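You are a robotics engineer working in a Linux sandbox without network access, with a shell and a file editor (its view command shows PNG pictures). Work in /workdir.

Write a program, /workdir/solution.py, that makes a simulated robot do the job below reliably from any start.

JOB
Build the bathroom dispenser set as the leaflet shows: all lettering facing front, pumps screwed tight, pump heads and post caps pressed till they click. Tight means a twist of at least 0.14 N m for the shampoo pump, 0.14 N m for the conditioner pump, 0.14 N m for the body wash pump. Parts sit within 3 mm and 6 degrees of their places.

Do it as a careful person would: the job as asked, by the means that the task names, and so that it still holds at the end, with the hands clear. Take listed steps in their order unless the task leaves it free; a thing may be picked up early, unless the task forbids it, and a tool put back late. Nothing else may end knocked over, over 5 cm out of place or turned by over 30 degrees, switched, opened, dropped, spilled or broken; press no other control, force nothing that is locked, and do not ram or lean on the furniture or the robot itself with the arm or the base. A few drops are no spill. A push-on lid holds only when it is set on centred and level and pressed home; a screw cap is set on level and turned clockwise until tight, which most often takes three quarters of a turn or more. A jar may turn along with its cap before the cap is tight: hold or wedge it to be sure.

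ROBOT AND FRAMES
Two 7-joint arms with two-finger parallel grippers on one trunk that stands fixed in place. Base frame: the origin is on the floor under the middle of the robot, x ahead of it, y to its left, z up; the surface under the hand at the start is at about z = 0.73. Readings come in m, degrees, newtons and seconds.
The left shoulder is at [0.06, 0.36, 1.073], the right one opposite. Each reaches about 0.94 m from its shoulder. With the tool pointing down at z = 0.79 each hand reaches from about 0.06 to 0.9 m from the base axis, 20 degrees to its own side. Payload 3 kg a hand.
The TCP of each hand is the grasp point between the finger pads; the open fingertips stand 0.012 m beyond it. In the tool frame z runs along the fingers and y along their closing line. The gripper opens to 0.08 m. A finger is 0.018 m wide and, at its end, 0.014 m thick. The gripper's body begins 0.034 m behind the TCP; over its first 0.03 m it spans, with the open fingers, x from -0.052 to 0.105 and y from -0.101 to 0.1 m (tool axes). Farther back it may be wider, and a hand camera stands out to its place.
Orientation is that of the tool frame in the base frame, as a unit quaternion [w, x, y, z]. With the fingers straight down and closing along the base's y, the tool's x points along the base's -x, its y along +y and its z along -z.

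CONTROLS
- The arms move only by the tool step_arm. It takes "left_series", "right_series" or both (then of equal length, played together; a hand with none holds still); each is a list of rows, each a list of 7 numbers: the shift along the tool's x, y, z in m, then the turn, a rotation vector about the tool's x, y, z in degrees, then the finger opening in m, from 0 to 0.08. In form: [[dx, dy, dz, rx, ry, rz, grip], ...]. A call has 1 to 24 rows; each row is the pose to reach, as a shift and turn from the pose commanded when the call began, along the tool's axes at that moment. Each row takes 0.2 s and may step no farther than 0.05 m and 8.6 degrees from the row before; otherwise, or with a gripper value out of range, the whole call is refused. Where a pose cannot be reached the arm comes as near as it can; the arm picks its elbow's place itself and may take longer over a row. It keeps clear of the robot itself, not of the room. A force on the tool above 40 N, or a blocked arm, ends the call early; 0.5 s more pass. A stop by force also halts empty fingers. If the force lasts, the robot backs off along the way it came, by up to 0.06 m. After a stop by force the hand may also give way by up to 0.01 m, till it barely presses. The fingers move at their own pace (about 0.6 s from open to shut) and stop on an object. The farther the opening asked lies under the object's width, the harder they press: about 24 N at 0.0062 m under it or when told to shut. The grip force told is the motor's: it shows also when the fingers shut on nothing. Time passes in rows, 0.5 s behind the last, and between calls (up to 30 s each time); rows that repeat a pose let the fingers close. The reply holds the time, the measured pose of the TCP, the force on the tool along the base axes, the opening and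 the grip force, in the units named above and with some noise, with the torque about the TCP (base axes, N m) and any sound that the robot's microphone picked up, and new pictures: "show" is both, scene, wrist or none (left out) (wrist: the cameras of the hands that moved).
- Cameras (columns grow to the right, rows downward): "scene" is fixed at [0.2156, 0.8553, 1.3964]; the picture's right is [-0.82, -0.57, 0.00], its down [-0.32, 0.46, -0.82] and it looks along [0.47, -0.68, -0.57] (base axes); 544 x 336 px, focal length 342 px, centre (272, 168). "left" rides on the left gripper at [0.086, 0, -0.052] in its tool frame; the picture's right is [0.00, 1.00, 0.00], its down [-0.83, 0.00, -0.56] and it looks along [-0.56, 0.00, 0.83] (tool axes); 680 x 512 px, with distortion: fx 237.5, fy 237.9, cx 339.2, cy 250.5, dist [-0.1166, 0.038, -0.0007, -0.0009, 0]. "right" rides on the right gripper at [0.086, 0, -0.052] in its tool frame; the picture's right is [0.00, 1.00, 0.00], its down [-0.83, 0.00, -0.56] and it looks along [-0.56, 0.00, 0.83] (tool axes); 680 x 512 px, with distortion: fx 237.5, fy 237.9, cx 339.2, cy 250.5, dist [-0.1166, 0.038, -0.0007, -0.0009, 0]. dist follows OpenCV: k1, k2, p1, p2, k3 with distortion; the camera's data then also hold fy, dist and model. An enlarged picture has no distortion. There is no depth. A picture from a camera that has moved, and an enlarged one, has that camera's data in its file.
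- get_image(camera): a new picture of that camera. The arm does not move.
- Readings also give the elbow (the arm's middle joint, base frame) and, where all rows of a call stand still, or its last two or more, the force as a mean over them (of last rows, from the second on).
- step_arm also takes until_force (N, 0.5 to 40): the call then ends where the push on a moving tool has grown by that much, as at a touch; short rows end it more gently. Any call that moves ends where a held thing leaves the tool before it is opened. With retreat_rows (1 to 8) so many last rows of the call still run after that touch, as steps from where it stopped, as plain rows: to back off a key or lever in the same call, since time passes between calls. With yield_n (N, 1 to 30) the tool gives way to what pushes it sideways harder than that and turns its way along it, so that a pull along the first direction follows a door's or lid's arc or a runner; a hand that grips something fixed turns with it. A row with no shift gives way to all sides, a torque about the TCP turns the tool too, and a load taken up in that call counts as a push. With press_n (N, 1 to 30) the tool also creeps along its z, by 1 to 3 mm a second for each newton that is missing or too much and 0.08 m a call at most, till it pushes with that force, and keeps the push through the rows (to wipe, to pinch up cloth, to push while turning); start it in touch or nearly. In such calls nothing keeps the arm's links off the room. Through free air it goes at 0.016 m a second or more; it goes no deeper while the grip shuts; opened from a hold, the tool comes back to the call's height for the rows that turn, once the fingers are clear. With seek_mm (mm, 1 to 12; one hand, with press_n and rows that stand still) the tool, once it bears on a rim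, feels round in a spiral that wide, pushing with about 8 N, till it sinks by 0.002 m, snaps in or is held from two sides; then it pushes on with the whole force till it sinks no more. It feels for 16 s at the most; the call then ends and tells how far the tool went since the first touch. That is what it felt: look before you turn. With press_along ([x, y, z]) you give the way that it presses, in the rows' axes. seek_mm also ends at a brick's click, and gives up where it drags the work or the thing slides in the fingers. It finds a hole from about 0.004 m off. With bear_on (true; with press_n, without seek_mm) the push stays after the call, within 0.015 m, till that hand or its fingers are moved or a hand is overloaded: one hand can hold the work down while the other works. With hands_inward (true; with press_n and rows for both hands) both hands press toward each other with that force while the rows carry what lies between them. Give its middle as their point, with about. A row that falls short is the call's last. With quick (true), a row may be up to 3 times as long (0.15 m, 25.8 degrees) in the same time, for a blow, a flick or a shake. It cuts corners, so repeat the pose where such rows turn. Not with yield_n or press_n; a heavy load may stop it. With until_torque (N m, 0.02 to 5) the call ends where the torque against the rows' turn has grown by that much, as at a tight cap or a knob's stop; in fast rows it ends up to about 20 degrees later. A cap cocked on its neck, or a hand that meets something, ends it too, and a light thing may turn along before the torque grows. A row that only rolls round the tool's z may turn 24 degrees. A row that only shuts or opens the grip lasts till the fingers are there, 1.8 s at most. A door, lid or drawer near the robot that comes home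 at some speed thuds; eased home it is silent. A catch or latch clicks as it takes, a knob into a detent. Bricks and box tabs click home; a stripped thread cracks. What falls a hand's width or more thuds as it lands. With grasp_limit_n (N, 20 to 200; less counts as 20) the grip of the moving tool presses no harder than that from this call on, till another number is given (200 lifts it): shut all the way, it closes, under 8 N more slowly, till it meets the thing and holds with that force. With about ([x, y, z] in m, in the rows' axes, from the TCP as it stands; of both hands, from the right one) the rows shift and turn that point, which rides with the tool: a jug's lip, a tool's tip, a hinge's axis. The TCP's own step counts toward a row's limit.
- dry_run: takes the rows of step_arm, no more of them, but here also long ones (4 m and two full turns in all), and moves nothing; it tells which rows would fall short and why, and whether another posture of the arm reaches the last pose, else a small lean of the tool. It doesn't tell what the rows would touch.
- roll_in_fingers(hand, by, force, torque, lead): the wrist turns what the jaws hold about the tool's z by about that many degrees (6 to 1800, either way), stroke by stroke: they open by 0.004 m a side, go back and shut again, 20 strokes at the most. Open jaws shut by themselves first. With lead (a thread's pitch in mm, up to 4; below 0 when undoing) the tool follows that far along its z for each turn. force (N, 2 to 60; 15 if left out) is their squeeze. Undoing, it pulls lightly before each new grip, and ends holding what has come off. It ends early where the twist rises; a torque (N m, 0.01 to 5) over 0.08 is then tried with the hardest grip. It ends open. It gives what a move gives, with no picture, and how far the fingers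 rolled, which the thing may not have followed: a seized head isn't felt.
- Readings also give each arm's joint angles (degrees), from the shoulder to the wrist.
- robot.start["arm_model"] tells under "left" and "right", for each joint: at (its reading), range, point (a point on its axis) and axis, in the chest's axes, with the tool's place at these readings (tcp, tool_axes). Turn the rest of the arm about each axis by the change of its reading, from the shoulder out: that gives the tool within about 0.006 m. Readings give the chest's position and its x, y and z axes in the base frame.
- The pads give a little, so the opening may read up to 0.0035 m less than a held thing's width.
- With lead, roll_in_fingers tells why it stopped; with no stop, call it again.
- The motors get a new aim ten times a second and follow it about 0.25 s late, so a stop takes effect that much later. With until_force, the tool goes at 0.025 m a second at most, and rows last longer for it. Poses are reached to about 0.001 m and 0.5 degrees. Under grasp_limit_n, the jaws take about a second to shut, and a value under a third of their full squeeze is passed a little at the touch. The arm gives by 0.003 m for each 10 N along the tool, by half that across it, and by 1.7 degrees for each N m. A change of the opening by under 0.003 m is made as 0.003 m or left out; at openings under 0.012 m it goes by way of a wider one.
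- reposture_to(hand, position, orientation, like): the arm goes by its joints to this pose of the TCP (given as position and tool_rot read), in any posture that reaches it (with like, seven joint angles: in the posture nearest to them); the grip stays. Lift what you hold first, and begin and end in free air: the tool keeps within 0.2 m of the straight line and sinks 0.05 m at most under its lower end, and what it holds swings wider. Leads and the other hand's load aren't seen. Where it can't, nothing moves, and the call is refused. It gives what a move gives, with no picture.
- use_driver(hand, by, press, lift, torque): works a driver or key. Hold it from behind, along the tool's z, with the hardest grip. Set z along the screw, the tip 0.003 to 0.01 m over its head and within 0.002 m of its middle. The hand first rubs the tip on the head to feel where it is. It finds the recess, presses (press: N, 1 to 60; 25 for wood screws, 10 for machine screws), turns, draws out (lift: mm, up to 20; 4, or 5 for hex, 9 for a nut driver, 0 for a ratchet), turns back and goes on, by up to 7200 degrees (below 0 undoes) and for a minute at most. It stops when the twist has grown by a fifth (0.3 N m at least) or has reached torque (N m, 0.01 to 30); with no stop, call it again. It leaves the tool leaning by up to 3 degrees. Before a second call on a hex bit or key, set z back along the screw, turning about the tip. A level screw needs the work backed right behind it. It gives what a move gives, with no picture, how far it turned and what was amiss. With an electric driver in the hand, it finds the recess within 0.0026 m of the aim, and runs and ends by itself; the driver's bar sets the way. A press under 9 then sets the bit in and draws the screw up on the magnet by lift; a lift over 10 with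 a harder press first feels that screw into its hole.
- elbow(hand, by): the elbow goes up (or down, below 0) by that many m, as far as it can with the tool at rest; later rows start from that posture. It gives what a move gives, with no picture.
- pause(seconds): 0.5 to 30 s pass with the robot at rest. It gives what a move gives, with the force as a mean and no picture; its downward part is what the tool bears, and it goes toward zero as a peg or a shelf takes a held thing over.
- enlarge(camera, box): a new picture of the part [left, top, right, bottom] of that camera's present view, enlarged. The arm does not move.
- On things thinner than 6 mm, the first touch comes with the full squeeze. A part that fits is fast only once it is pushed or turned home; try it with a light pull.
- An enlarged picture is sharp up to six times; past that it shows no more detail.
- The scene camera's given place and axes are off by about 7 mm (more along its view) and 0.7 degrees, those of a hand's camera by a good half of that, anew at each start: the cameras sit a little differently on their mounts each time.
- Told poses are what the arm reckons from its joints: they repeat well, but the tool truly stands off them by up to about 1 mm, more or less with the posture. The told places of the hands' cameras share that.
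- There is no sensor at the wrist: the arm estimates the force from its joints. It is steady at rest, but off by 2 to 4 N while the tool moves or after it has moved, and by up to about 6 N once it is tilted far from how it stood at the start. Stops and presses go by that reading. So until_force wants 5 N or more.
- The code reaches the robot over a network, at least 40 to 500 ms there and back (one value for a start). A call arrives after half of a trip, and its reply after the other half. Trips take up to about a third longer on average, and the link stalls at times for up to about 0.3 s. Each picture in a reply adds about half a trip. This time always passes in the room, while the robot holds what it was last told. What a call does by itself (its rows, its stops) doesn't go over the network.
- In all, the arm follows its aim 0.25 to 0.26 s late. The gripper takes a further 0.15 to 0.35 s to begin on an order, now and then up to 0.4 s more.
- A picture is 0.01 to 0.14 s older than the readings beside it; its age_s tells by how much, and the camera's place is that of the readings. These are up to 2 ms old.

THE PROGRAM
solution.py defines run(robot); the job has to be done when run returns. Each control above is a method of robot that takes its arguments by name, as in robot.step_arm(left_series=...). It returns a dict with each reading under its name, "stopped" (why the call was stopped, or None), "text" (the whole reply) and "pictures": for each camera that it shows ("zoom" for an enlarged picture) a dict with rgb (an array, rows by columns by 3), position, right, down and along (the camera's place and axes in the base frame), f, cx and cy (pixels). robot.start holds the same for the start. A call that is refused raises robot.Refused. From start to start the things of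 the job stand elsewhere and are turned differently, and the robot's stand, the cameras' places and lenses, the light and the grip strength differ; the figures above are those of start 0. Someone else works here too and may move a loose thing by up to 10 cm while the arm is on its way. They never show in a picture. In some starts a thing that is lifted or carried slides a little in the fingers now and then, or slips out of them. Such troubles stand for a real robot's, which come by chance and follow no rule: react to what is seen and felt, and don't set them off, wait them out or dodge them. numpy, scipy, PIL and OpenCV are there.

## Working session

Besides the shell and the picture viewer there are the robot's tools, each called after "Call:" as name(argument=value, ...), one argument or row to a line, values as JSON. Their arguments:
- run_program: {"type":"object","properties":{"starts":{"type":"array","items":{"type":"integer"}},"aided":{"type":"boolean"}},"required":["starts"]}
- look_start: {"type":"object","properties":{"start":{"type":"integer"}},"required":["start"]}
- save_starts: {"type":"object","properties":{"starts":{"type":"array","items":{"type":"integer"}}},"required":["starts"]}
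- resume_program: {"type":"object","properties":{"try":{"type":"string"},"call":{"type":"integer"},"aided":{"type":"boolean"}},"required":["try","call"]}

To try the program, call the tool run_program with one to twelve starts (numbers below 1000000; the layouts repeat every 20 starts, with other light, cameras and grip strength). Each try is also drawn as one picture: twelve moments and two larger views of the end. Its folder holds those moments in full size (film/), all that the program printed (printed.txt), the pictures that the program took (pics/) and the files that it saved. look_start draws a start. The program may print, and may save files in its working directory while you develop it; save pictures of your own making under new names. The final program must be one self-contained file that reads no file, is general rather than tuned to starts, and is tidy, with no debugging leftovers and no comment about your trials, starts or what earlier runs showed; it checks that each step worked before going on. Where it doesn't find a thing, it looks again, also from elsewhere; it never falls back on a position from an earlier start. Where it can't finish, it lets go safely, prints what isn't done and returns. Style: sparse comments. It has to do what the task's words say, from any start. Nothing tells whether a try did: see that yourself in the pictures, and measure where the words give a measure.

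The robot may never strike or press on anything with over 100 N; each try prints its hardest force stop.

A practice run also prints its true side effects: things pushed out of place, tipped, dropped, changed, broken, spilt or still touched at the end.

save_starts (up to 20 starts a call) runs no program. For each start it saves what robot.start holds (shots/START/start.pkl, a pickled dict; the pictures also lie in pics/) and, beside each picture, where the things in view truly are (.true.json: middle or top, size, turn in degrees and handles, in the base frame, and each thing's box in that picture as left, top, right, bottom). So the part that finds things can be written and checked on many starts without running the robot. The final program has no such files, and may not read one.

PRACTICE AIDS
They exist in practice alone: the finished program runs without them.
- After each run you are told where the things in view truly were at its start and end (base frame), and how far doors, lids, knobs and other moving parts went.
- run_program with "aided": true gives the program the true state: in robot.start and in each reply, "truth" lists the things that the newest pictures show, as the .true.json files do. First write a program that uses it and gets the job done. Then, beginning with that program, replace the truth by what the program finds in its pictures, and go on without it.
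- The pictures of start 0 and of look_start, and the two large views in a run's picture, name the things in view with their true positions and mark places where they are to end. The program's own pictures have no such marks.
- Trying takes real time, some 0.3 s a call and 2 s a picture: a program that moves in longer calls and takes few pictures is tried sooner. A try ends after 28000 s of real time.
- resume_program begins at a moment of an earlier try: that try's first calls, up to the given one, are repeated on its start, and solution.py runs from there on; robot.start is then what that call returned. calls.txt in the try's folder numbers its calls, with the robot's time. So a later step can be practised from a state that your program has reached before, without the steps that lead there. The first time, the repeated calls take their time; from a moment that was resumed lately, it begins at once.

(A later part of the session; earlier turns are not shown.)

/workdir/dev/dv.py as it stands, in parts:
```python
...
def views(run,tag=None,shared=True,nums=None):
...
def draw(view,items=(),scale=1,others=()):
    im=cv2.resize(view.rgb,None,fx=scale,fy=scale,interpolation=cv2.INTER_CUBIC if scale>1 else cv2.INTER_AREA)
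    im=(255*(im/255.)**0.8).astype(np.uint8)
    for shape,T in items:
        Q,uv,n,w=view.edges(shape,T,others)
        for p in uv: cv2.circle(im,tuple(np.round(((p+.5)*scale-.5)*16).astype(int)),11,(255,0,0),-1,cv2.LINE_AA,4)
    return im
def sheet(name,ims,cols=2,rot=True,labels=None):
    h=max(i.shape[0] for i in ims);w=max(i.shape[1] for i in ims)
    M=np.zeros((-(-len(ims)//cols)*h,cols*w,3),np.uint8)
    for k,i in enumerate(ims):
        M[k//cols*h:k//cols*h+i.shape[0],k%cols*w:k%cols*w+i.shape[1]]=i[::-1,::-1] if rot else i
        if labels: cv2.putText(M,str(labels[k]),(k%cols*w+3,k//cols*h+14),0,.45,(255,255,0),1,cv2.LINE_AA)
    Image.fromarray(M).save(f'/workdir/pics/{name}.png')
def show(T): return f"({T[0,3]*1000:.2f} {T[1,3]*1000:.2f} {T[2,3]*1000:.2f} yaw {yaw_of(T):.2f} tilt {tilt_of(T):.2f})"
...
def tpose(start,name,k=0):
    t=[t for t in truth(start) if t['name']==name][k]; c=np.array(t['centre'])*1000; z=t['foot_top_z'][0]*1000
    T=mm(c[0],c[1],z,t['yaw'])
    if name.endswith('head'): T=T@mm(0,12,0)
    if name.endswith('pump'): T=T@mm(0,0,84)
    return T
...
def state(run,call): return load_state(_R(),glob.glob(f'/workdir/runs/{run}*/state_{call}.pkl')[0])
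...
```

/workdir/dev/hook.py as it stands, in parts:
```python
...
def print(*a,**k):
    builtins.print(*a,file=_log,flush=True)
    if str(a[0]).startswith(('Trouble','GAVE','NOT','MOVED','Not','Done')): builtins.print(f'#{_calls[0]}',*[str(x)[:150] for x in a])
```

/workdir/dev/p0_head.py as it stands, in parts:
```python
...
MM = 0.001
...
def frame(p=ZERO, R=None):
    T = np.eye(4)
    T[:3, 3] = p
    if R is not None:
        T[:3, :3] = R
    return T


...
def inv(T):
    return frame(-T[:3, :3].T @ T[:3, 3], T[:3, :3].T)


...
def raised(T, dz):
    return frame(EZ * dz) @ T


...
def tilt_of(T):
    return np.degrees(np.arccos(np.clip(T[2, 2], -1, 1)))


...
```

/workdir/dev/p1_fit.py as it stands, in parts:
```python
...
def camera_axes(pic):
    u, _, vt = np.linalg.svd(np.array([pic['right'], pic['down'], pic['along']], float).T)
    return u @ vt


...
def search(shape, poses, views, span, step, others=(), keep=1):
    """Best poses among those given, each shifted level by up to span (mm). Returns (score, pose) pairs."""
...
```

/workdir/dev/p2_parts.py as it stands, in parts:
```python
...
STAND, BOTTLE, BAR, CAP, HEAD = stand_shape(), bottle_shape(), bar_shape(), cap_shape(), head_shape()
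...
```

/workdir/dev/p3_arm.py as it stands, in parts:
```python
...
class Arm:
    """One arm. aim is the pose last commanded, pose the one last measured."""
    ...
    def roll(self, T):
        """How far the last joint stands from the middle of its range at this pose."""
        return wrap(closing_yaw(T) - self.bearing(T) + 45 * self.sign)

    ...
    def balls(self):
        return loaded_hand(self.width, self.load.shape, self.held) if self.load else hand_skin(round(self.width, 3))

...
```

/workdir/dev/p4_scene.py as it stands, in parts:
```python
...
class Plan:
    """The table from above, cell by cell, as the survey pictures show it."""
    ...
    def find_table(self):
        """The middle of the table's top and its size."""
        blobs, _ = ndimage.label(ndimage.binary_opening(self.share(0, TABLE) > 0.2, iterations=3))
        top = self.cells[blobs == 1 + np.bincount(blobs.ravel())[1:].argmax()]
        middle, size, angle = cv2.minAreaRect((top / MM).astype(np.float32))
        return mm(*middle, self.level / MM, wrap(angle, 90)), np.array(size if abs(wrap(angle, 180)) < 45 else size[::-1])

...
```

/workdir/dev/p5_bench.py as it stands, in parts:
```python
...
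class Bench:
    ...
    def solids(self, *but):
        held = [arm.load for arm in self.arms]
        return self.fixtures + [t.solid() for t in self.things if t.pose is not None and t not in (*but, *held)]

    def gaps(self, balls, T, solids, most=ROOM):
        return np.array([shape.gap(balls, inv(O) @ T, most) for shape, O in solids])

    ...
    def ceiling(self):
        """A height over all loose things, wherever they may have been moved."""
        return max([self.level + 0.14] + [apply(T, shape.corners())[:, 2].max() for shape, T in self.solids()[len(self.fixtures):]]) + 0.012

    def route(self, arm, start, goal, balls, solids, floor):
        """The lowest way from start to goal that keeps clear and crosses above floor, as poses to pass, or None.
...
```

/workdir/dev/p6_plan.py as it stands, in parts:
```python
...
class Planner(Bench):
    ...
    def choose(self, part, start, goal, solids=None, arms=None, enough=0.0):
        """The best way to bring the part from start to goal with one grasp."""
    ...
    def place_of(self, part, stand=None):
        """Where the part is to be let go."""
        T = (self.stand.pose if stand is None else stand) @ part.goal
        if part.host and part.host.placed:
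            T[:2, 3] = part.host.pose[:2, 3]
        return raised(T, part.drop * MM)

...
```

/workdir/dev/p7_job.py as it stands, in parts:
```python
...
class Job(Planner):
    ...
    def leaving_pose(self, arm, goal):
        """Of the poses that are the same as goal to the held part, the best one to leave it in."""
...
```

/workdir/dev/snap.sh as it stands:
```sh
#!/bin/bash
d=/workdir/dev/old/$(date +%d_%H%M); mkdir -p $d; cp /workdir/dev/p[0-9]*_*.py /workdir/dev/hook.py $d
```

```bash
cd /workdir/runs; python3 - <<'E'
import re,glob
for f in sorted(glob.glob('02[4-7]_*/log.txt')):
    out=[]
    for l in open(f):
        m=re.search(r'#(\d+) v\d+ t(\d+) c\d+ sight (.*?) \(.*hold \(([-\d.]+) ([-\d.]+) ([-\d.]+) y([-\d.]+) t([-\d.]+)',l)
        if m and (abs(float(m[6]))>1.6 or float(m[8])>1.5 or abs(float(m[4]))>1.6): out.append(f'#{m[1]} {m[3]} {m[4]},{m[5]},{m[6]} t{m[8]}')
        if 'left the tool' in l or 'MOVED' in l: out.append(l.strip()[:70])
    print(f[:-8],' | '.join(out))
E
grep -v "bears\|felt\|holdfits" 027_start12/log.txt | sed -n '15,200p' | cut -c1-230
```

```text
025_start0 MOVED #44 t112 shampoo bottle by 10 [0.559, 0.573, 0.791] y22.0 -> [0. | MOVED #73 t164 conditioner bottle by 10 [0.753, 0.16, 0.791] y62.0 ->  | MOVED #101 t217 body wash bottle by 10 [0.812, 0.582, 0.791] y-77.0 -> | MOVED #128 t270 lock bar by 9 [0.723, 0.38, 0.746] y-77.0 -> [0.723, 0 | MOVED #205 t410 shampoo pump by 100 [0.782, -0.137, 0.807] y-73.0 -> [ | MOVED #223 t446 shampoo pump by 0 [0.726, 0.008, 0.833] y-70.0 -> [0.7 | MOVED #224 t452 shampoo pump by 1 [0.726, 0.008, 0.833] y-124.0 -> [0. | MOVED #225 t456 shampoo pump by 1 [0.726, 0.008, 0.832] y68.0 -> [0.72 | MOVED #231 t477 shampoo pump by 2 [0.726, 0.009, 0.831] y5.0 -> [0.725 | MOVED #232 t482 shampoo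 pump by 1 [0.725, 0.008, 0.83] y-163.0 -> [0.7 | MOVED #238 t503 shampoo pump by 1 [0.725, 0.008, 0.829] y77.0 -> [0.72
025_start1 MOVED #42 t105 dispenser stand by 15 [0.51, -0.096, 0.794] y6.0 -> [0. | MOVED #58 t140 shampoo bottle by 10 [0.659, 0.052, 0.791] y-39.0 -> [0 | #61 shampoo bottle 2.8,0.5,-7.8 t2.4 | MOVED #86 t192 conditioner bottle by 9 [0.537, 0.4, 0.791] y47.0 -> [0 | #90 conditioner bottle 0.9,0.4,-5.4 t1.1 | MOVED #112 t240 body wash bottle by 10 [0.781, 0.187, 0.791] y94.0 ->  | MOVED #140 t301 lock bar by 10 [0.536, 0.171, 0.746] y-67.0 -> [0.536, | MOVED #212 t430 shampoo pump by 99 [0.655, -0.233, 0.807] y-109.0 -> [ | MOVED #234 t484 shampoo pump by 2 [0.504, 0.001, 0.833] y165.0 -> [0.5 | MOVED #235 t487 shampoo pump by 0 [0.505, 0.002, 0.832] y-3.0 -> [0.50 | MOVED #236 t489 shampoo pump by 2 [0.505, 0.002, 0.832] y-65.0 -> [0.5 | MOVED #242 t508 shampoo pump by 1 [0.504, 0.001, 0.831] y-121.0 -> [0. | MOVED #243 t513 shampoo pump by 1 [0.504, 0.001, 0.83] y-151.0 -> [0.5 | MOVED #244 t518 shampoo pump by 0 [0.505, 0.001, 0.829] y42.0 -> [0.50 | MOVED #250 t539 shampoo pump by 1 [0.504, 0.001, 0.828] y-46.0 -> [0.5
025_start2 MOVED #45 t132 dispenser stand by 15 [0.621, 0.022, 0.794] y-159.0 ->  | MOVED #59 t164 shampoo bottle by 9 [0.676, 0.456, 0.791] y9.0 -> [0.67 | MOVED #92 t247 conditioner bottle by 10 [0.497, 0.16, 0.791] y43.0 ->  | MOVED #121 t310 body wash bottle by 10 [0.821, 0.374, 0.791] y-16.0 -> | MOVED #148 t372 lock bar by 9 [0.591, 0.389, 0.746] y-100.0 -> [0.591, | MOVED #222 t528 shampoo pump by 100 [0.694, -0.165, 0.807] y-107.0 ->  | MOVED #245 t594 shampoo pump by 1 [0.626, 0.098, 0.834] y-157.0 -> [0. | MOVED #246 t598 shampoo pump by 2 [0.626, 0.099, 0.833] y35.0 -> [0.62 | MOVED #252 t622 shampoo pump by 1 [0.626, 0.099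, 0.831] y-76.0 -> [0.6 | MOVED #253 t626 shampoo pump by 1 [0.626, 0.099, 0.83] y116.0 -> [0.62 | MOVED #259 t649 shampoo pump by 1 [0.626, 0.099, 0.829] y4.0 -> [0.626
025_start3 MOVED #49 t143 conditioner bottle by 10 [0.63, -0.004, 0.791] y37.0 -> | MOVED #67 t191 dispenser stand by 14 [0.675, -0.168, 0.794] y-176.0 -> | MOVED #83 t226 shampoo bottle by 10 [0.7, 0.277, 0.791] y-96.0 -> [0.7 | MOVED #108 t268 conditioner bottle by 10 [0.7, 0.061, 0.791] y-120.0 - | MOVED #137 t324 body wash bottle by 9 [0.638, 0.375, 0.792] y130.0 ->  | MOVED #153 t362 body wash bottle by 10 [0.62, 0.36, 0.791] y-150.0 ->  | MOVED #180 t414 lock bar by 10 [0.601, 0.165, 0.746] y-91.0 -> [0.601, | MOVED #253 t542 shampoo pump by 99 [0.758, -0.325, 0.807] y-125.0 -> [ | MOVED #271 t581 shampoo pump by 1 [0.567, -0.041, 0.833] y176.0 -> [0. | MOVED #272 t584 shampoo pump by 1 [0.567, -0.041, 0.832] y8.0 -> [0.56 | MOVED #278 t606 shampoo pump by 1 [0.567, -0.042, 0.831] y-104.0 -> [0 | MOVED #279 t610 shampoo pump by 1 [0.567, -0.042, 0.83] y88.0 -> [0.56 | MOVED #285 t634 shampoo pump by 1 [0.567, -0.042, 0.829] y-24.0 -> [0.
026_start0 MOVED t848 body wash pump head by 63 [0.547, -0.153, 0.74] y-24.0 -> [ | #416 body wash pump head -3.3,-2.3,3.7 t0.1 | #431 body wash pump head 1.0,0.8,-0.1 t2.9 | #446 body wash pump head 1.7,2.0,-4.1 t3.3
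027_start1 #61 shampoo bottle 0.5,0.5,-4.0 t0.4 | #90 conditioner bottle -0.1,0.8,-2.6 t0.2
027_start10 #106 step_arm {} stopped: stopped in row 21 (left hand): the held thin | MOVED t274 conditioner bottle by 14 [0.646, -0.006, 0.767] y-147.0 -> 
027_start11 #494 conditioner name plate 0.3,1.8,-0.5 t3.1
027_start12 #76 step_arm {} stopped: stopped in row 5 (left hand): the held thing  | #110 conditioner bottle 0.5,0.9,-5.2 t0.4 | #164 body wash bottle 0.1,-0.2,-5.4 t0.1 | MOVED t743 dispenser stand by 15 [0.585, 0.122, 0.794] y-127.0 -> [0.5 | MOVED t743 conditioner bottle by 15 [0.598, 0.113, 0.803] y-127.0 -> [ | MOVED t743 body wash bottle by 15 [0.561, 0.063, 0.803] y-127.0 -> [0. | MOVED t743 post cap by 15 [0.534, 0.028, 0.857] y105.0 -> [0.545, 0.03 | #302 shampoo pump -1.7,0.0,-2.7 t6.7 | MOVED t966 dispenser stand by 53 [0.595, 0.133, 0.794] y-126.0 -> [0.6 | MOVED t966 conditioner bottle by 53 [0.608, 0.124, 0.803] y-126.0 -> [ | MOVED t966 body wash bottle by 52 [0.571, 0.074, 0.803] y-126.0 -> [0. | MOVED t966 post cap by 53 [0.545, 0.039, 0.857] y105.0 -> [0.578, 0.08 | #380 step_arm {} stopped: stopped in row 5 (left hand): the held thing
027_start13 
027_start16 
027_start4 
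027_start5 MOVED t427 post cap by 98 [0.491, -0.252, 0.739] y-71.0 -> [0.4, -0.28
027_start6 #67 stand -5.2,-0.1,-3.9 t8.7
027_start7 #447 shampoo name plate -0.5,1.7,-0.5 t3.0
027_start8 
027_start9 #84 conditioner bottle 0.4,-0.1,-2.6 t0.2 | #416 body wash pump head 0.8,-0.6,0.3 t3.0
  #35 v16 t84 c28 face shampoo bottle (788.1 414.5 730.5 y-123.0 t0.0) 0.008 355.173 
  #35 v16 t84 c28 face shampoo bottle (788.1 414.5 730.5 y-33.0 t0.0) 0.012 492.907 
  #35 v16 t84 c28 face conditioner bottle (774.9 242.5 730.5 y2.4 t0.0) 0.108 527.750 
  #35 v16 t84 c28 face body wash bottle (776.3 117.4 730.5 y-13.6 t0.0) 0.109 455.713 
  #35 v16 t84 c31 spot stand (584.7 122.1 730.5 y-127.0 t0.0) 0.459 0.063 0.000 0.000 
== state 35 before shampoo bottle
  #40 v17 t122 c33 sight shampoo bottle (789.1 414.6 730.2 y55.5 t0.0) 0.837  | err 0.1 -0.4 1.0 y-0.5 truetilt 0
  #40 v17 t122 c33 face shampoo bottle (789.1 414.6 730.2 y55.5 t0.0) 0.151 784.174 
  #40 v17 t122 c34 pick shampoo bottle (789.1 414.6 730.2 y55.5 t0.0) left 0.080 (0.0 0.0 92.5 y180.0 t180.0) 96 
  #45 v18 t137 c34 sight shampoo bottle (788.7 414.7 729.9 y55.7 t0.0) 0.791  | err -0.3 -0.3 0.8 y-0.3 truetilt 0
  #47 v18 t143 c35 gripped   47.600 40.000 
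  #52 v19 t160 c37 sight shampoo bottle (587.4 197.6 778.4 y-127.5 t0.1) 0.795 hold (-0.0 0.5 0.4 y-0.5 t0.0)  | err 0.4 -0.2 1.3 y-0.5 truetilt 0
  #53 v20 t160 c37 sight stand (585.0 122.4 730.7 y-127.0 t0.0) 0.708  | err -0.0 0.4 0.2 y-0.0 truetilt 0
  #69 v21 t189 c38 sight shampoo bottle (634.5 162.2 742.3 y-126.1 t0.0) 0.847 placed (0.4 -0.4 -0.4 y0.9 t0.0)  | err -0.5 0.2 1.1 y-0.1 truetilt 0
== state 69 before conditioner bottle
  #69 v21 t189 c38 pick conditioner bottle (774.9 242.5 730.5 y2.4 t0.0) left 0.080 (0.0 0.0 92.5 y-0.0 t180.0) -123 
  #72 v22 t195 c38 sight conditioner bottle (775.1 242.5 730.2 y1.9 t0.0) 0.803  | err 0.1 0.5 1.0 y-0.1 truetilt 0
  #74 v22 t202 c38 gripped   47.600 40.000 
      #76 step_arm {} stopped: stopped in row 5 (left hand): the held thing left the tool {}
Trouble: the conditioner bottle slipped out of the fingers.
  #97 v30 t250 c42 found stand (584.8 122.2 730.7 y-127.0 t0.0) 0.851  | err -0.2 0.2 0.2 y0.0 truetilt 0
== state 97 before conditioner bottle
  #97 v30 t250 c59 pick conditioner bottle (775.1 242.5 730.2 y1.9 t0.0) left 0.080 (0.0 0.0 92.5 y-0.0 t180.0) -124 
  #102 v31 t281 c60 sight conditioner bottle (773.6 241.0 729.9 y2.0 t0.0) 0.827  | err -0.4 0.0 0.7 y0.0 truetilt 0
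  #104 v31 t288 c60 gripped   47.600 39.900 
  #110 v32 t308 c63 sight conditioner bottle (550.3 148.3 772.9 y-126.7 t0.3) 0.826 hold (0.5 0.9 -5.2 y0.3 t0.4)  | err 0.2 -0.3 0.7 y0.3 truetilt 0
  #111 v33 t308 c63 sight stand (584.8 122.4 730.3 y-127.0 t0.0) 0.883  | err -0.2 0.4 -0.2 y-0.0 truetilt 0
  #126 v34 t331 c63 sight conditioner bottle (597.3 113.0 742.8 y-127.4 t0.0) 0.810 placed (-0.0 -0.4 0.5 y-0.4 t0.0)  | err -0.7 -0.0 1.7 y0.6 truetilt 0
== state 126 before body wash bottle
  #126 v34 t331 c63 pick body wash bottle (776.3 117.4 730.5 y-13.6 t0.0) left 0.081 (0.0 0.0 92.5 y-0.0 t180.0) -130 
  #131 v35 t347 c64 sight body wash bottle (776.8 117.4 730.5 y-13.8 t0.0) 0.787  | err -0.2 0.4 1.4 y0.2 truetilt 0
  #133 v35 t353 c64 gripped   47.600 40.100 
  #139 v36 t374 c67 sight body wash bottle (512.9 98.7 777.0 y-126.3 t0.2) 0.539 hold (0.0 0.9 0.1 y0.4 t0.0)  | err -0.1 0.6 6.8 y0.7 truetilt 1
  #140 v37 t374 c68 sight stand (584.7 122.4 730.5 y-127.1 t0.0) 0.616  | err -0.3 0.4 -0.0 y-0.1 truetilt 0
  #164 v38 t439 c70 sight body wash bottle (512.2 99.1 771.4 y-127.3 t0.3) 0.776 hold (0.1 -0.2 -5.4 y-0.1 t0.1)  | err -0.6 -0.6 1.3 y-0.3 truetilt 0
  #165 v39 t439 c70 sight stand (584.9 122.4 730.2 y-127.1 t0.0) 0.653  | err -0.1 0.4 -0.3 y-0.1 truetilt 0
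  #180 v40 t462 c70 sight body wash bottle (560.8 63.3 742.7 y-127.5 t0.0) 0.831 placed (-0.4 0.3 0.5 y-0.4 t0.0)  | err -0.2 0.3 1.5 y-0.5 truetilt 0
== state 180 before lock bar
  #180 v40 t462 c70 pick lock bar (635.3 434.9 742.5 y-61.0 t0.0) left 0.077 (0.0 0.0 11.0 y180.0 t180.0) -23 
  #184 v41 t474 c71 sight lock bar (635.2 435.0 742.0 y-60.9 t0.0) 0.854  | err -0.8 -0.0 -0.0 y0.1 truetilt 0
  #186 v41 t481 c71 gripped   39.600 39.400 
  #190 v42 t489 c74 sight lock bar (509.7 179.2 875.3 y-127.2 t0.3) 0.881 hold (0.0 -0.3 -0.6 y-0.1 t0.0)  | err -0.3 0.2 -0.7 y-0.2 truetilt 0
  #191 v43 t489 c74 sight stand (584.9 122.4 730.5 y-127.1 t0.0) 0.823  | err -0.1 0.4 -0.0 y-0.1 truetilt 0
  #208 v44 t520 c74 sight lock bar (598.4 112.9 837.7 y-127.1 t0.0) 0.812 placed (-0.5 0.5 -1.4 y-0.1 t0.0)  | err -0.6 -0.1 -1.3 y-0.1 truetilt 0
== state 208 before left post cap
  #208 v44 t520 c74 pick left post cap (528.2 -147.3 730.5 y-27.9 t0.0) left 0.000 (0.0 0.0 16.0 y180.0 t180.0) 64 
  #212 v45 t532 c75 sight left post cap (528.4 -146.9 730.4 y-27.9 t0.0) 0.837  | err -0.6 0.1 0.9 y-0.0 truetilt 0
  #214 v45 t538 c75 gripped   16.800 39.900 
  #219 v46 t550 c77 sight left post cap (661.8 197.6 869.5 y-46.9 t0.1) 0.817 hold (0.0 0.0 -0.3 y0.0 t0.0)  | err -0.2 0.6 0.0 y-0.0 truetilt 0
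  #220 v47 t550 c77 sight stand (584.7 122.6 730.3 y-127.0 t0.0) 0.841  | err -0.3 0.6 -0.2 y-0.0 truetilt 0
  #227 v47 t563 c77 pressed   864.4 [-2.6  2.1  8.9]  
      #228 step_arm {} stopped: None {'heard': 'snap'}
  #228 v47 t564 c77 pressed   863.5 [-5.9  2.2 13.6] snap 
  #232 v48 t569 c77 sight left post cap (661.9 197.3 846.9 y-127.0 t0.0) 0.836 placed (-0.1 0.6 0.2 y0.0 t0.0)  | err -0.1 0.3 -0.6 y-0.0 truetilt 0
== state 232 before right post cap
  #232 v48 t569 c77 pick right post cap (614.0 -85.7 730.5 y-59.5 t0.0) right 0.000 (0.0 0.0 16.0 y180.0 t180.0) -131 
  #237 v49 t586 c78 sight right post cap (613.8 -85.1 730.4 y-59.5 t0.0) 0.841  | err -0.2 -0.1 0.9 y-0.0 truetilt 0
  #239 v49 t592 c78 gripped   17.200 39.600 
Trouble: no clear way for the right arm.
  #255 v55 t628 c87 found stand (585.1 122.7 730.3 y-127.0 t0.0) 0.801  | err 0.1 0.7 -0.2 y0.0 truetilt 0
== state 255 before right post cap
  #261 v56 t651 c94 sight right post cap (534.2 28.5 870.3 y-26.9 t0.1) 0.742 hold (0.0 0.1 0.3 y0.0 t0.0)  | err 0.1 -0.5 -0.2 y-0.0 truetilt 0
  #262 v57 t651 c94 sight stand (584.6 122.2 730.8 y-127.1 t0.0) 0.856  | err -0.4 0.2 0.3 y-0.1 truetilt 0
  #269 v57 t662 c94 pressed   864.9 [-0.1  1.5  6.5]  
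      #270 step_arm {} stopped: None {'heard': 'snap'}
  #270 v57 t664 c94 pressed   864.1 [-1.7 -0.5 11. ] snap 
  #274 v58 t669 c94 sight right post cap (533.9 27.9 847.4 y-127.1 t0.0) 0.839 placed (-0.2 0.4 0.2 y0.0 t0.0)  | err -0.1 -0.1 -0.1 y-0.0 truetilt 0
== state 274 before shampoo pump
  #274 v58 t669 c95 pick shampoo pump (694.8 -130.2 830.0 y-39.8 t0.0) right 0.269 (0.0 0.0 15.0 y180.0 t180.0) -105 
  #276 v59 t673 c95 sight shampoo pump (697.1 -130.5 830.0 y-39.8 t0.0) 0.750  | err 0.1 -0.5 -0.3 y0.0 truetilt 0
  #278 v59 t679 c95 gripped   30.600 40.100 
  #283 v60 t696 c98 sight shampoo pump (633.5 161.9 961.5 y-126.9 t0.3) 0.820 hold (0.1 -0.6 0.5 y-0.0 t0.2)  | err -1.6 -1.1 -0.8 y-0.0 truetilt 0
  #284 v61 t696 c98 sight stand (584.8 122.0 730.9 y-127.1 t0.0) 0.760  | err -0.2 0.0 0.4 y-0.1 truetilt 0
  #285 v62 t696 c98 sight shampoo bottle (634.3 161.5 742.5 y-126.2 t0.0) 0.866  | err -0.7 -0.5 1.3 y-0.2 truetilt 0
MOVED t743 dispenser stand by 15 [0.585, 0.122, 0.794] y-127.0 -> [0.595, 0.133, 0.794] y-126.0 tilt 0
MOVED t743 conditioner bottle by 15 [0.598, 0.113, 0.803] y-127.0 -> [0.608, 0.124, 0.803] y-126.0 tilt 0
MOVED t743 body wash bottle by 15 [0.561, 0.063, 0.803] y-127.0 -> [0.571, 0.074, 0.803] y-126.0 tilt 0
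MOVED t743 post cap by 15 [0.534, 0.028, 0.857] y105.0 -> [0.545, 0.038, 0.857] y105.0 tilt 0
  #302 v63 t746 c101 sight shampoo pump (634.9 162.8 958.6 y-126.9 t6.7) 0.735 hold (-1.7 0.0 -2.7 y-0.0 t6.7)  | err -1.4 -0.9 -0.6 y0.0 truetilt 9
  #303 v64 t746 c101 sight stand (585.9 121.7 730.9 y-126.4 t0.0) 0.610  | err -9.1 -11.3 0.4 y-0.4 truetilt 0
  #304 v65 t746 c101 sight shampoo bottle (635.4 161.4 742.5 y-125.5 t0.0) 0.366  | err -9.6 -12.6 1.3 y0.5 truetilt 0
Trouble: the shampoo bottle is not where it was.
  #320 v71 t782 c104 found stand (594.5 133.5 730.9 y-126.4 t0.0) 0.813  | err -0.5 0.5 0.4 y-0.4 truetilt 0
== state 320 before shampoo pump
  #325 v72 t804 c112 sight shampoo pump (644.8 173.2 960.9 y33.1 t0.3) 0.743 hold (-0.0 -0.0 -0.0 y0.0 t0.1)  | err 0.7 0.2 -0.4 y0.0 truetilt 2
  #326 v73 t804 c112 sight stand (594.6 132.9 730.9 y-126.2 t0.0) 0.875  | err -0.4 -0.1 0.4 y-0.2 truetilt 0
  #327 v74 t804 c113 sight shampoo bottle (644.4 173.0 742.5 y-125.3 t0.0) 0.598  | err -0.6 -1.0 1.4 y0.7 truetilt 0
  #343 v74 t854 c113 turned   87.853 874.8 [-3.5 -0.9  7.2] 0 
  #350 v74 t886 c113 turned   368.150 871.7 [-3.6 -3.7  2.3] 0 
      #353 step_arm {} stopped: None {'right hand out of reach, approached as far as the arm can': 'row 7 (row 7: the arm is stretched; short by 0.002 m and 4.0 degrees)'}
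Trouble: the right arm fell short by 2 mm and 104 degrees.
      #369 reposture_to {} stopped: None {}
  #374 v82 t942 c117 found stand (594.2 133.2 730.9 y-126.4 t0.0) 0.801  | err -0.8 0.2 0.4 y-0.4 truetilt 0
== state 374 before shampoo pump
  #374 v82 t942 c125 pick shampoo pump (644.7 173.4 859.0 y-66.4 t0.2) left 0.000 (0.0 0.0 15.0 y180.0 t180.0) -4 
  #377 v83 t958 c125 sight shampoo pump (642.2 177.5 858.9 y-66.4 t0.2) 0.634  | err -1.8 3.6 4.6 y-0.0 truetilt 0
  #379 v83 t964 c125 gripped   30.400 39.800 
MOVED t966 dispenser stand by 53 [0.595, 0.133, 0.794] y-126.0 -> [0.625, 0.177, 0.794] y-125.0 tilt 0
MOVED t966 conditioner bottle by 53 [0.608, 0.124, 0.803] y-126.0 -> [0.638, 0.168, 0.803] y-125.0 tilt 0
MOVED t966 body wash bottle by 52 [0.571, 0.074, 0.803] y-126.0 -> [0.602, 0.116, 0.803] y-125.0 tilt 0
MOVED t966 post cap by 53 [0.545, 0.039, 0.857] y105.0 -> [0.578, 0.08, 0.857] y107.0 tilt 0
      #380 step_arm {} stopped: stopped in row 5 (left hand): the held thing left the tool {}
Trouble: the shampoo pump slipped out of the fingers.
  #400 v91 t1005 c128 found stand (589.6 125.6 730.9 y-124.6 t0.0) 0.524  | err -35.4 -51.4 0.4 y0.4 truetilt 0
== state 400 before shampoo pump
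  #400 v91 t1005 c137 pick shampoo pump (642.2 177.5 858.9 y-86.4 t0.2) left 0.000 (0.0 0.0 15.0 y180.0 t180.0) -24 
  #403 v92 t1021 c137 sight shampoo pump (641.9 178.5 858.9 y-86.4 t0.2) 0.223  | err -31.1 -39.4 4.6 y-0.0 truetilt 0
Trouble: the shampoo pump is not where it was.
  #423 v100 t1059 c140 found stand (589.3 125.8 730.9 y-124.5 t0.0) 0.514  | err -35.7 -51.2 0.4 y0.5 truetilt 0
== state 423 before shampoo pump
  #423 v100 t1059 c149 pick shampoo pump (642.2 177.5 858.9 y-86.4 t0.2) left 0.000 (0.0 0.0 15.0 y180.0 t180.0) -24 
  #426 v101 t1076 c150 sight shampoo pump (642.3 178.6 858.9 y-86.4 t0.2) 0.214  | err -30.7 -39.3 4.6 y-0.0 truetilt 0
Trouble: the shampoo pump is not where it was.
GAVE UP the shampoo pump is not where it was
== state 426 gave up
NOT PLACED ['shampoo pump', 'conditioner pump', 'body wash pump', 'shampoo pump head', 'conditioner pump head', 'body wash pump head', 'shampoo name plate', 'body wash name plate', 'conditioner name plate']
```

```bash
cd /workdir/runs; cat 027_start10/printed.txt | head -20; grep -n "#28[3-9]\|#29[0-9]\|#30[0-2]\|#32[5-9]\|#33[0-9]\|#34[0-3]\|#13[9]\|#14[0-9]\|#15[0-9]\|#16[0-4]" 027_start12/log.txt | cut -c1-170
```

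```text
#106 Trouble: the conditioner bottle slipped out of the fingers.
#107 MOVED t274 conditioner bottle by 14 [0.646, -0.006, 0.767] y-147.0 -> [0.649, -0.002, 0.754] y-139.0 tilt 90
#130 Trouble: the conditioner bottle is not where it was.
#155 Trouble: the conditioner bottle is not where it was.
#179 Trouble: the conditioner bottle is not where it was.
#203 Trouble: the conditioner bottle is not where it was.
#203 GAVE UP the conditioner bottle is not where it was
#203 NOT PLACED ['conditioner bottle', 'body wash bottle', 'lock bar', 'left post cap', 'right post cap', 'shampoo pump', 'conditioner pump', 'body wash pump', 'shamp
83:  #139 v36 t374 c67 holdfits   0.54/0.4 0.38/3.3 0.45/3.2 0.42/2.7 0.43/2.3 
84:  #139 v36 t374 c67 sight body wash bottle (512.9 98.7 777.0 y-126.3 t0.2) 0.539 hold (0.0 0.9 0.1 y0.4 t0.0)  | err -0.1 0.6 6.8 y0.7 truetilt 1
85:  #140 v37 t374 c68 sight stand (584.7 122.4 730.5 y-127.1 t0.0) 0.616  | err -0.3 0.4 -0.0 y-0.1 truetilt 0
86:  #142 v37 t384 c68 felt   0.2 left [-0.9  0.9  0.3] 
87:  #143 v37 t386 c68 felt   0.4 left [1.2 3.5 1.9] 
88:  #144 v37 t388 c68 bears   [ 0.4  0.2 -0.7] [-0.4  2.8  1.6] 0 
89:  #145 v37 t389 c68 bears   [0.6 0.3 0. ] [0.2 1.7 0.8] 0 
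90:  #146 v37 t390 c68 bears   [ 0.4  0.3 -0.2] [1.2 2.4 2. ] 0 
91:  #147 v37 t392 c68 bears   [ 0.1  0.2 -0.2] [1.3 2.5 1.2] 0 
92:  #148 v37 t393 c68 bears   [ 0.1  0.2 -0.4] [1.9 3.9 1.3] 0 
93:  #149 v37 t394 c68 bears   [ 0.3  0.7 -0.5] [ 1.5  2.4 -0.4] 0 
94:  #150 v37 t396 c68 bears   [ 0.5  0.4 -0.2] [0.9 2.8 1.3] 0 
95:  #151 v37 t397 c68 bears   [0.5 0.2 0.8] [-0.6  2.4  5.1] 0 
96:  #152 v37 t398 c68 bears   [ 0.3 -0.8  3. ] [-1.   2.3 10. ] 0 
97:  #153 v37 t402 c68 bears   [ 0.4 -0.8  2.8] [-0.8  1.2  8.1] 14 
98:  #155 v37 t409 c68 bears   [ 0.1 -0.8  2.7] [-1.2  0.9  7.2] 24 
99:  #157 v37 t418 c68 bears   [ 0.  -0.8  2.8] [-0.3  1.3  7.2] 34 
100:  #160 v37 t430 c68 bears   [ 0.2 -0.8  2.6] [-1.2  2.1  7.2] 44 
101:  #163 v37 t439 c68 felt   0.7 left [-0.8  1.5  0.6] 
102:  #164 v38 t439 c70 holdfits   0.51/0.1 0.78/0.2 0.78/0.2 0.56/0.3 0.52/0.3 
103:  #164 v38 t439 c70 sight body wash bottle (512.2 99.1 771.4 y-127.3 t0.3) 0.776 hold (0.1 -0.2 -5.4 y-0.1 t0.1)  | err -0.6 -0.6 1.3 y-0.3 truetilt 0
188:  #283 v60 t696 c98 holdfits   0.80/0.0 0.57/2.6 0.81/0.2 0.82/0.2 0.54/8.9 
189:  #283 v60 t696 c98 sight shampoo pump (633.5 161.9 961.5 y-126.9 t0.3) 0.820 hold (0.1 -0.6 0.5 y-0.0 t0.2)  | err -1.6 -1.1 -0.8 y-0.0 truetilt 0
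190:  #284 v61 t696 c98 sight stand (584.8 122.0 730.9 y-127.1 t0.0) 0.760  | err -0.2 0.0 0.4 y-0.1 truetilt 0
191:  #285 v62 t696 c98 sight shampoo bottle (634.3 161.5 742.5 y-126.2 t0.0) 0.866  | err -0.7 -0.5 1.3 y-0.2 truetilt 0
192:  #287 v62 t705 c98 felt   0.5 left [-0.5  0.9 -1.3] 
193:  #288 v62 t706 c98 bears   [-0.2  0.6  0.3] [-0.9  1.3  0.6] 0 
194:  #289 v62 t707 c98 bears   [-0.   0.5  0. ] [-0.5  1.3  1.3] 0 
195:  #290 v62 t709 c98 bears   [-0.2  0.1 -0.1] [-0.2  2.   1.3] 0 
196:  #291 v62 t710 c98 bears   [-0.2  0.3  2.2] [-0.3  1.8  4.5] 0 
197:  #292 v62 t714 c98 bears   [0.2 0.1 2.7] [0.1 0.4 5.3] 14 
198:  #294 v62 t721 c98 bears   [0.8 0.3 2.7] [-1.3  1.2  4.8] 24 
199:  #296 v62 t730 c98 bears   [0.6 0.1 2.7] [-0.3 -0.1  6.1] 34 
200:  #299 v62 t741 c98 bears   [0.1 0.3 2.8] [0.3 0.7 6.5] 44 
205:  #302 v63 t746 c101 holdfits   0.45/0.0 0.73/6.7 0.58/11.9 0.75/8.1 0.75/8.3 
206:  #302 v63 t746 c101 sight shampoo pump (634.9 162.8 958.6 y-126.9 t6.7) 0.735 hold (-1.7 0.0 -2.7 y-0.0 t6.7)  | err -1.4 -0.9 -0.6 y0.0 truetilt 9
212:  #325 v72 t804 c112 holdfits   0.73/0.0 0.62/2.7 0.51/6.0 0.74/0.1 0.54/3.0 
213:  #325 v72 t804 c112 sight shampoo pump (644.8 173.2 960.9 y33.1 t0.3) 0.743 hold (-0.0 -0.0 -0.0 y0.0 t0.1)  | err 0.7 0.2 -0.4 y0.0 truetilt 2
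214:  #326 v73 t804 c112 sight stand (594.6 132.9 730.9 y-126.2 t0.0) 0.875  | err -0.4 -0.1 0.4 y-0.2 truetilt 0
215:  #327 v74 t804 c113 sight shampoo bottle (644.4 173.0 742.5 y-125.3 t0.0) 0.598  | err -0.6 -1.0 1.4 y0.7 truetilt 0
216:  #329 v74 t813 c113 felt   0.7 left [ 0.2 -0.5  0.6] 
217:  #330 v74 t814 c113 bears   [ 0.5 -0.   1.6] [-0.9  0.6  2.5] 0 
218:  #331 v74 t819 c113 bears   [ 0.6 -0.   2.8] [-0.5  0.2  4. ] 14 
219:  #333 v74 t825 c113 bears   [ 0.9 -0.2  2.5] [ 0.4 -0.3  4.9] 24 
220:  #335 v74 t834 c113 bears   [ 0.7 -0.5  2.5] [1.7 2.1 4.1] 34 
221:  #338 v74 t846 c113 bears   [ 0.3 -0.2 -0.2] [ 0.5 -0.7  0.9] 44 
222:  #339 v74 t847 c113 bears   [ 0.3 -0.2 -0.1] [-0.6 -0.1  0.9] 0 
223:  #340 v74 t848 c113 bears   [ 0.1 -0.3  0.2] [-0.1  0.3  0.3] 0 
224:  #341 v74 t850 c113 bears   [ 0.4 -0.   1.2] [-0.3  0.2  2.7] 0 
225:  #343 v74 t854 c113 turned   87.853 874.8 [-3.5 -0.9  7.2] 0 
```

View /workdir/runs/027_start10/film.png

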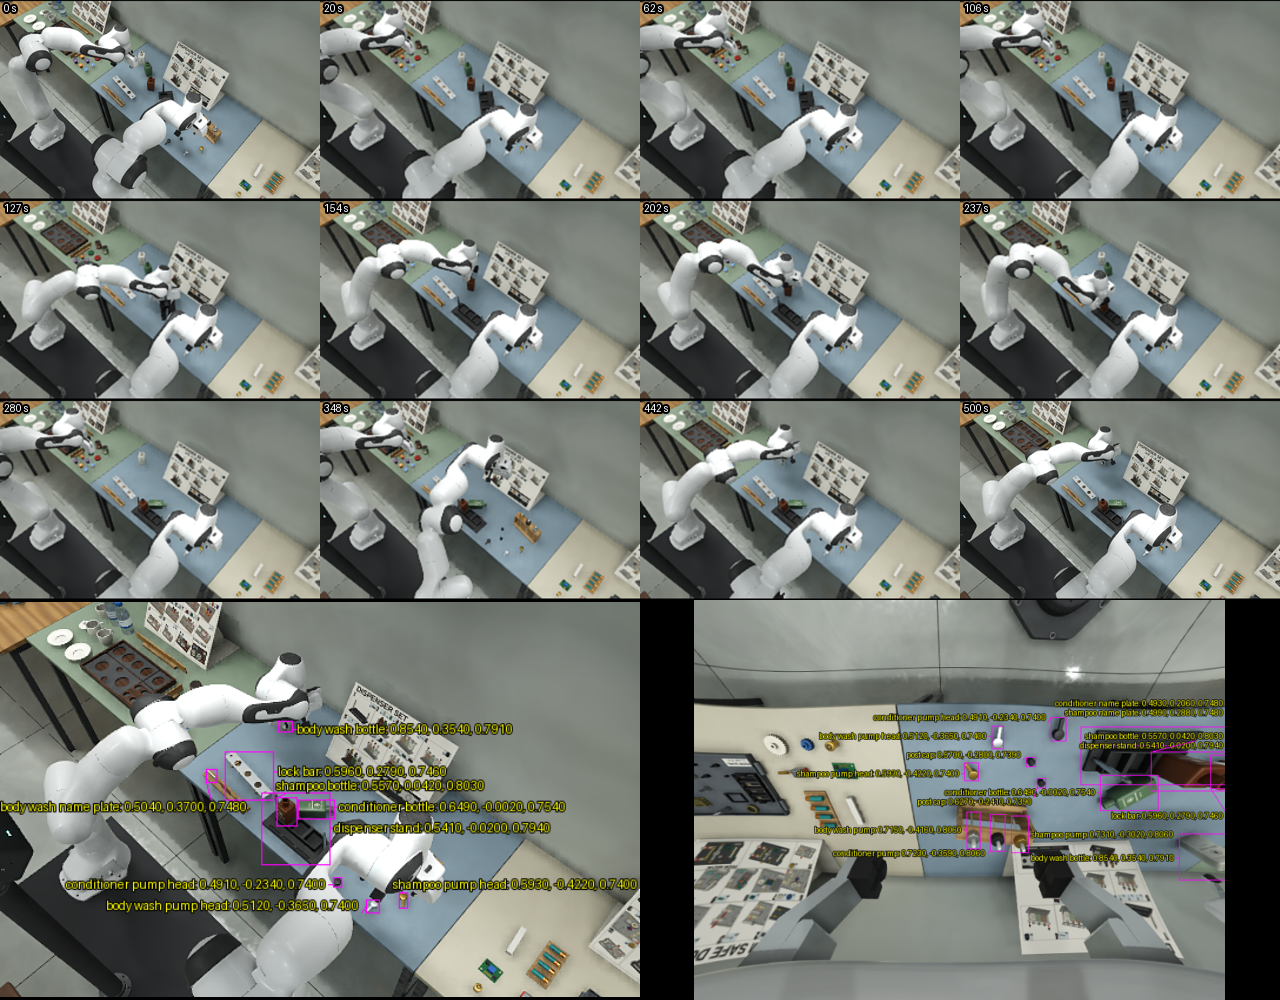

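```bash
cd /workdir/dev; ./snap.sh >/dev/null; grep -h "pick stand" ../runs/02[5-7]*/log.txt | cut -c1-150; cat > t51.py <<'E'
from dv import *
rows=[]
for f in glob.glob('/workdir/runs/02[67]_*/v*.pkl'):
    d=pickle.load(open(f,'rb')); R=camera_axes(d['pic'])@d['mount'][:3,:3].T; T=frame(d['tcp'],R)
    a=Arm.__new__(Arm); a.sign=1 if d['side']=='left' else -1; a.shoulder=np.array([.06,.36*a.sign,1.073])
    dd=T[:3,3]-0.207*T[:3,2]-a.shoulder; along=dd@T[:3,2]; across=np.linalg.norm(dd-along*T[:3,2])-.088; c=np.hypot(along,across)
    j6=np.degrees(np.arctan2(across,along)-np.arccos(np.clip((.3928**2+c*c-.3266**2)/(2*.3928*c),-1,1)))-12.1
    j=d['joints']; rows.append((180-tilt_of(T),c,j6,j[5],a.sign*a.roll(T)-45,j[6],j[4],j[3],j[0],j[2],a.sign))
rows=np.array(rows); np.set_printoptions(precision=1,suppress=True,linewidth=200)
for lo,hi in((0,3),(3,20),(20,40)):
    r=rows[(rows[:,0]>=lo)&(rows[:,0]<hi)]; e=r[:,3]-r[:,2]; e7=r[:,5]-r[:,4]
    print(lo,hi,len(r),'j6 err',np.percentile(e,[0,5,50,95,100]),'j7 err',np.percentile(e7,[0,5,50,95,100]),'j5',np.percentile(r[:,6],[0,5,50,95,100]))
r=rows[np.argsort(rows[:,2])[:12]]; r[:,1]*=1000; print(r)
r=rows[np.argsort(-rows[:,1])[:12]]; r[:,1]*=1000; print(r)
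E
python3 t51.py; grep -h "out of reach" ../runs/02[4-7]*/log.txt | grep -v "other arm" | sed 's/.*out of reach, approached as far as the arm can//' | cut -c1-120 | sort | uniq -c
```

```text
  #36 v16 t78 c18 pick stand (509.4 -95.6 730.4 y5.9 t0.0) right 0.525 (0.0 16.3 32.0 y180.0 t165.0) -69 
  #36 v16 t87 c21 pick stand (622.4 21.2 730.7 y-159.3 t0.0) left 0.525 (0.0 16.3 32.0 y180.0 t165.0) -79 
  #58 v20 t165 c39 pick stand (675.3 -168.6 730.4 y-176.1 t0.0) right 0.525 (0.0 16.3 32.0 y-0.0 t165.0) -56 
  #36 v16 t82 c30 pick stand (509.4 -95.6 730.4 y5.9 t0.0) right 0.525 (0.0 16.3 32.0 y180.0 t165.0) -69 
  #36 v16 t80 c34 pick stand (694.2 -48.9 730.7 y49.2 t0.0) left 0.525 (0.0 16.3 32.0 y180.0 t165.0) 123 
  #36 v16 t88 c56 pick stand (693.5 20.3 730.6 y-57.2 t0.0) right 0.567 (0.0 16.3 32.0 y180.0 t165.0) -129 
  #36 v16 t89 c50 pick stand (630.6 -87.7 730.8 y-2.7 t0.0) right 0.525 (0.0 16.3 32.0 y180.0 t165.0) -72 
  #36 v16 t93 c34 pick stand (502.8 -51.5 730.2 y57.4 t0.0) left 0.551 (0.0 16.3 32.0 y180.0 t165.0) 141 
  #54 v19 t163 c93 pick stand (589.4 20.5 730.5 y6.0 t0.0) right 1.094 (-24.0 16.3 32.0 y-0.0 t180.0) 103 
  #84 v27 t239 c142 pick stand (589.5 20.6 730.6 y6.0 t0.0) right 1.094 (-24.0 16.3 32.0 y-0.0 t180.0) 103 
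  #36 v16 t89 c47 pick stand (641.9 -106.0 730.3 y-177.9 t0.0) right 0.558 (0.0 16.3 32.0 y180.0 t165.0) 113 
  #36 v16 t88 c65 pick stand (683.4 -29.8 730.5 y-171.1 t0.0) right 0.525 (0.0 16.3 32.0 y180.0 t165.0) 116 
0 3 950 j6 err [-0.3 -0.1  0.7  9.6 34.1] j7 err [-45.9 -22.2  -3.5  16.5  49.9] j5 [-75.6 -25.4   5.2  37.3  75.3]
3 20 44 j6 err [-6.   0.   1.6  8.6  9.3] j7 err [-46.1 -27.   -8.5  27.7  59.2] j5 [-60.1 -40.3  13.6  36.7  57.8]
20 40 109 j6 err [-2.5 -0.1  5.9 46.7 93.6] j7 err [-86.2 -47.9  15.   97.8 109.9] j5 [-124.1 -119.9  -20.2   57.4  105.9]
[[  26.   249.7  -29.5   34.9    3.4   86.2 -122.9  155.8  -89.7   71.8    1. ]
 [  26.1  255.7  -28.9   25.3   -3.9   86.1 -124.1  152.8   83.9 -112.7    1. ]
 [  25.9  270.3  -26.6  -28.7    5.8  -20.    28.1  162.2  -13.2   29.4    1. ]
 [  26.2  255.1  -26.4   34.5   21.1  106.3 -119.6  154.9  106.4 -108.8    1. ]
 [  25.9  254.8  -26.3   19.9   20.   118.4 -122.3  152.   -52.1   56.6    1. ]
 [  26.1  250.5  -23.8  -23.9   30.1   38.7   -2.   167.3 -104.4  132.     1. ]
 [  25.7  250.8  -23.2  -23.3   30.2   41.8   -5.8  167.2 -102.5  129.2    1. ]
 [  26.1  251.9  -22.9  -25.    32.1   67.5  -31.3  165.2  -92.4  114.1    1. ]
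 [  26.1  285.8  -22.5   16.3   20.8  118.2 -118.3  146.2  -32.    42.7    1. ]
 [  26.2  251.5  -21.2   72.4   37.6  100.9 -122.8  160.3  106.9 -102.     1. ]
 [  26.   266.8  -20.4   31.5   34.2  118.7 -113.   152.7  -48.3   66.1    1. ]
 [  25.9  308.   -20.1   11.7   19.5  117.6 -115.9  141.6  -23.8   27.6    1. ]]
[[   0.4  699.3   67.2   68.4 -157.8 -151.5  -17.3   53.5   -2.3   18.2    1. ]
 [   0.1  698.1   66.7   67.1 -186.7 -184.9   -4.7   54.5    5.4    5.2    1. ]
 [   0.2  697.8   83.9   87.6   38.    27.2   29.3   53.8   59.4  -41.4    1. ]
 [   0.3  697.6   66.5   66.9 -165.2 -162.3   -7.7   54.8   10.4    8.     1. ]
 [   0.2  696.6   71.1   72.2 -185.  -191.2   16.8   55.4   20.7  -19.8    1. ]
 [   0.2  695.8   66.1   68.6 -170.1 -179.1   24.5   55.6    9.3  -26.5    1. ]
 [   0.2  695.7   73.4   73.4 -191.  -190.6   -0.8   56.3   41.6    1.2   -1. ]
 [   0.2  695.7   73.4   73.4 -191.  -190.6   -0.8   56.3   41.6    1.2   -1. ]
 [   0.2  695.7   73.4   73.4 -191.  -190.6   -0.8   56.3   41.6    1.2   -1. ]
 [   0.   694.5   82.9   85.5   22.1   12.8   23.6   56.4   61.1  -34.8    1. ]
 [   0.1  694.4   83.    84.9   21.9   14.    19.9   56.4   58.4  -29.7    1. ]
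 [   0.2  694.4   65.5   68.6 -138.9 -148.6   26.    55.9   11.   -27.9    1. ]]
      1 ': 'row 10 (row 10: joint 6 at its end (1 is at the shoulder); short by 0.004 m and 0.0 degrees)', 'stops so far': '2, t
      1 ': 'row 11 (row 11: joint 6 at its end (1 is at the shoulder); short by 0.004 m and 0.0 degrees)', 'stops so far': '2, t
      1 ': 'row 11 (row 11: joint 6 at its end (1 is at the shoulder); short by 0.005 m and 0.0 degrees)', 'stops so far': '2, t
      1 ': 'row 7 (row 7: the arm is stretched; short by 0.002 m and 4.0 degrees)'}
```

```bash
cd /workdir/dev; cat > t52.py <<'E'
from dv import *
J=state('027_start12',232); part=J.caps[1]; way=J.choose(part,part.pose,J.place_of(part)); arm=way.arm; print(arm.side,show(way.start@way.grasp.pose))
arm.aim=arm.pose=raised(way.start@way.grasp.pose,.01); arm.load=part; arm.held=inv(way.grasp.pose); arm.width=.017
goal=J.leaving_pose(arm,J.place_of(part)); over=raised(goal,(part.depth+12)*MM)@inv(arm.held); print(show(over),arm.roll(arm.aim),arm.roll(over))
names={id(v):k for k,v in globals().items() if isinstance(v,Shape)}
S=J.solids(); b=arm.balls()
for T in (arm.aim,raised(arm.aim,.03),raised(arm.aim,.06),raised(arm.aim,.1),raised(arm.aim,.14),over): print([(names.get(id(s)),round(g*1000,1)) for (s,_),g in zip(S,J.gaps(b,T,S,.03)) if g<.03])
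print(J.route(arm,arm.aim,over,b,S,J.ceiling()) is None)
V=views('/workdir/runs/027_start16',nums=range(1,17))
for v in V: v.lens.table=v.d['table'] if v.num>9 else v.lens.table
vs=V[:4]+V[5:9]; plan=Plan(vs,.7304); T,size=plan.find_table(); print(show(T),size)
ims=[draw(v,[(HEAD,tpose(16,'shampoo pump head'))],.8) for v in vs[:4]]; sheet('a',ims)
E
python3 t52.py
```

```text
right (613.99 -85.73 746.48 yaw 120.52 tilt 180.00)
(533.64 28.34 886.11 yaw 132.96 tilt 180.00) -130.82093642878206 -131.38694097616838
[(None, np.float64(1.9)), ('PUMP_RACK', np.float64(6.3)), ('STAND', np.float64(26.4)), ('BOTTLE', np.float64(20.7)), ('BAR', np.float64(15.1)), ('HEAD', np.float64(18.9)), ('PUMP', np.float64(23.8))]
[('PUMP_RACK', np.float64(6.9)), ('STAND', np.float64(26.4)), ('BOTTLE', np.float64(20.7)), ('BAR', np.float64(8.2)), ('PUMP', np.float64(23.8))]
[('PUMP_RACK', np.float64(27.9)), ('STAND', np.float64(28.7)), ('BOTTLE', np.float64(25.1)), ('BAR', np.float64(9.7)), ('PUMP', np.float64(29.2))]
[]
[]
[('STAND', np.float64(4.7)), ('BOTTLE', np.float64(13.7)), ('BAR', np.float64(16.4))]
True
(604.00 -96.00 730.40 yaw 0.00 tilt 0.00) [ 594. 1068.]
```

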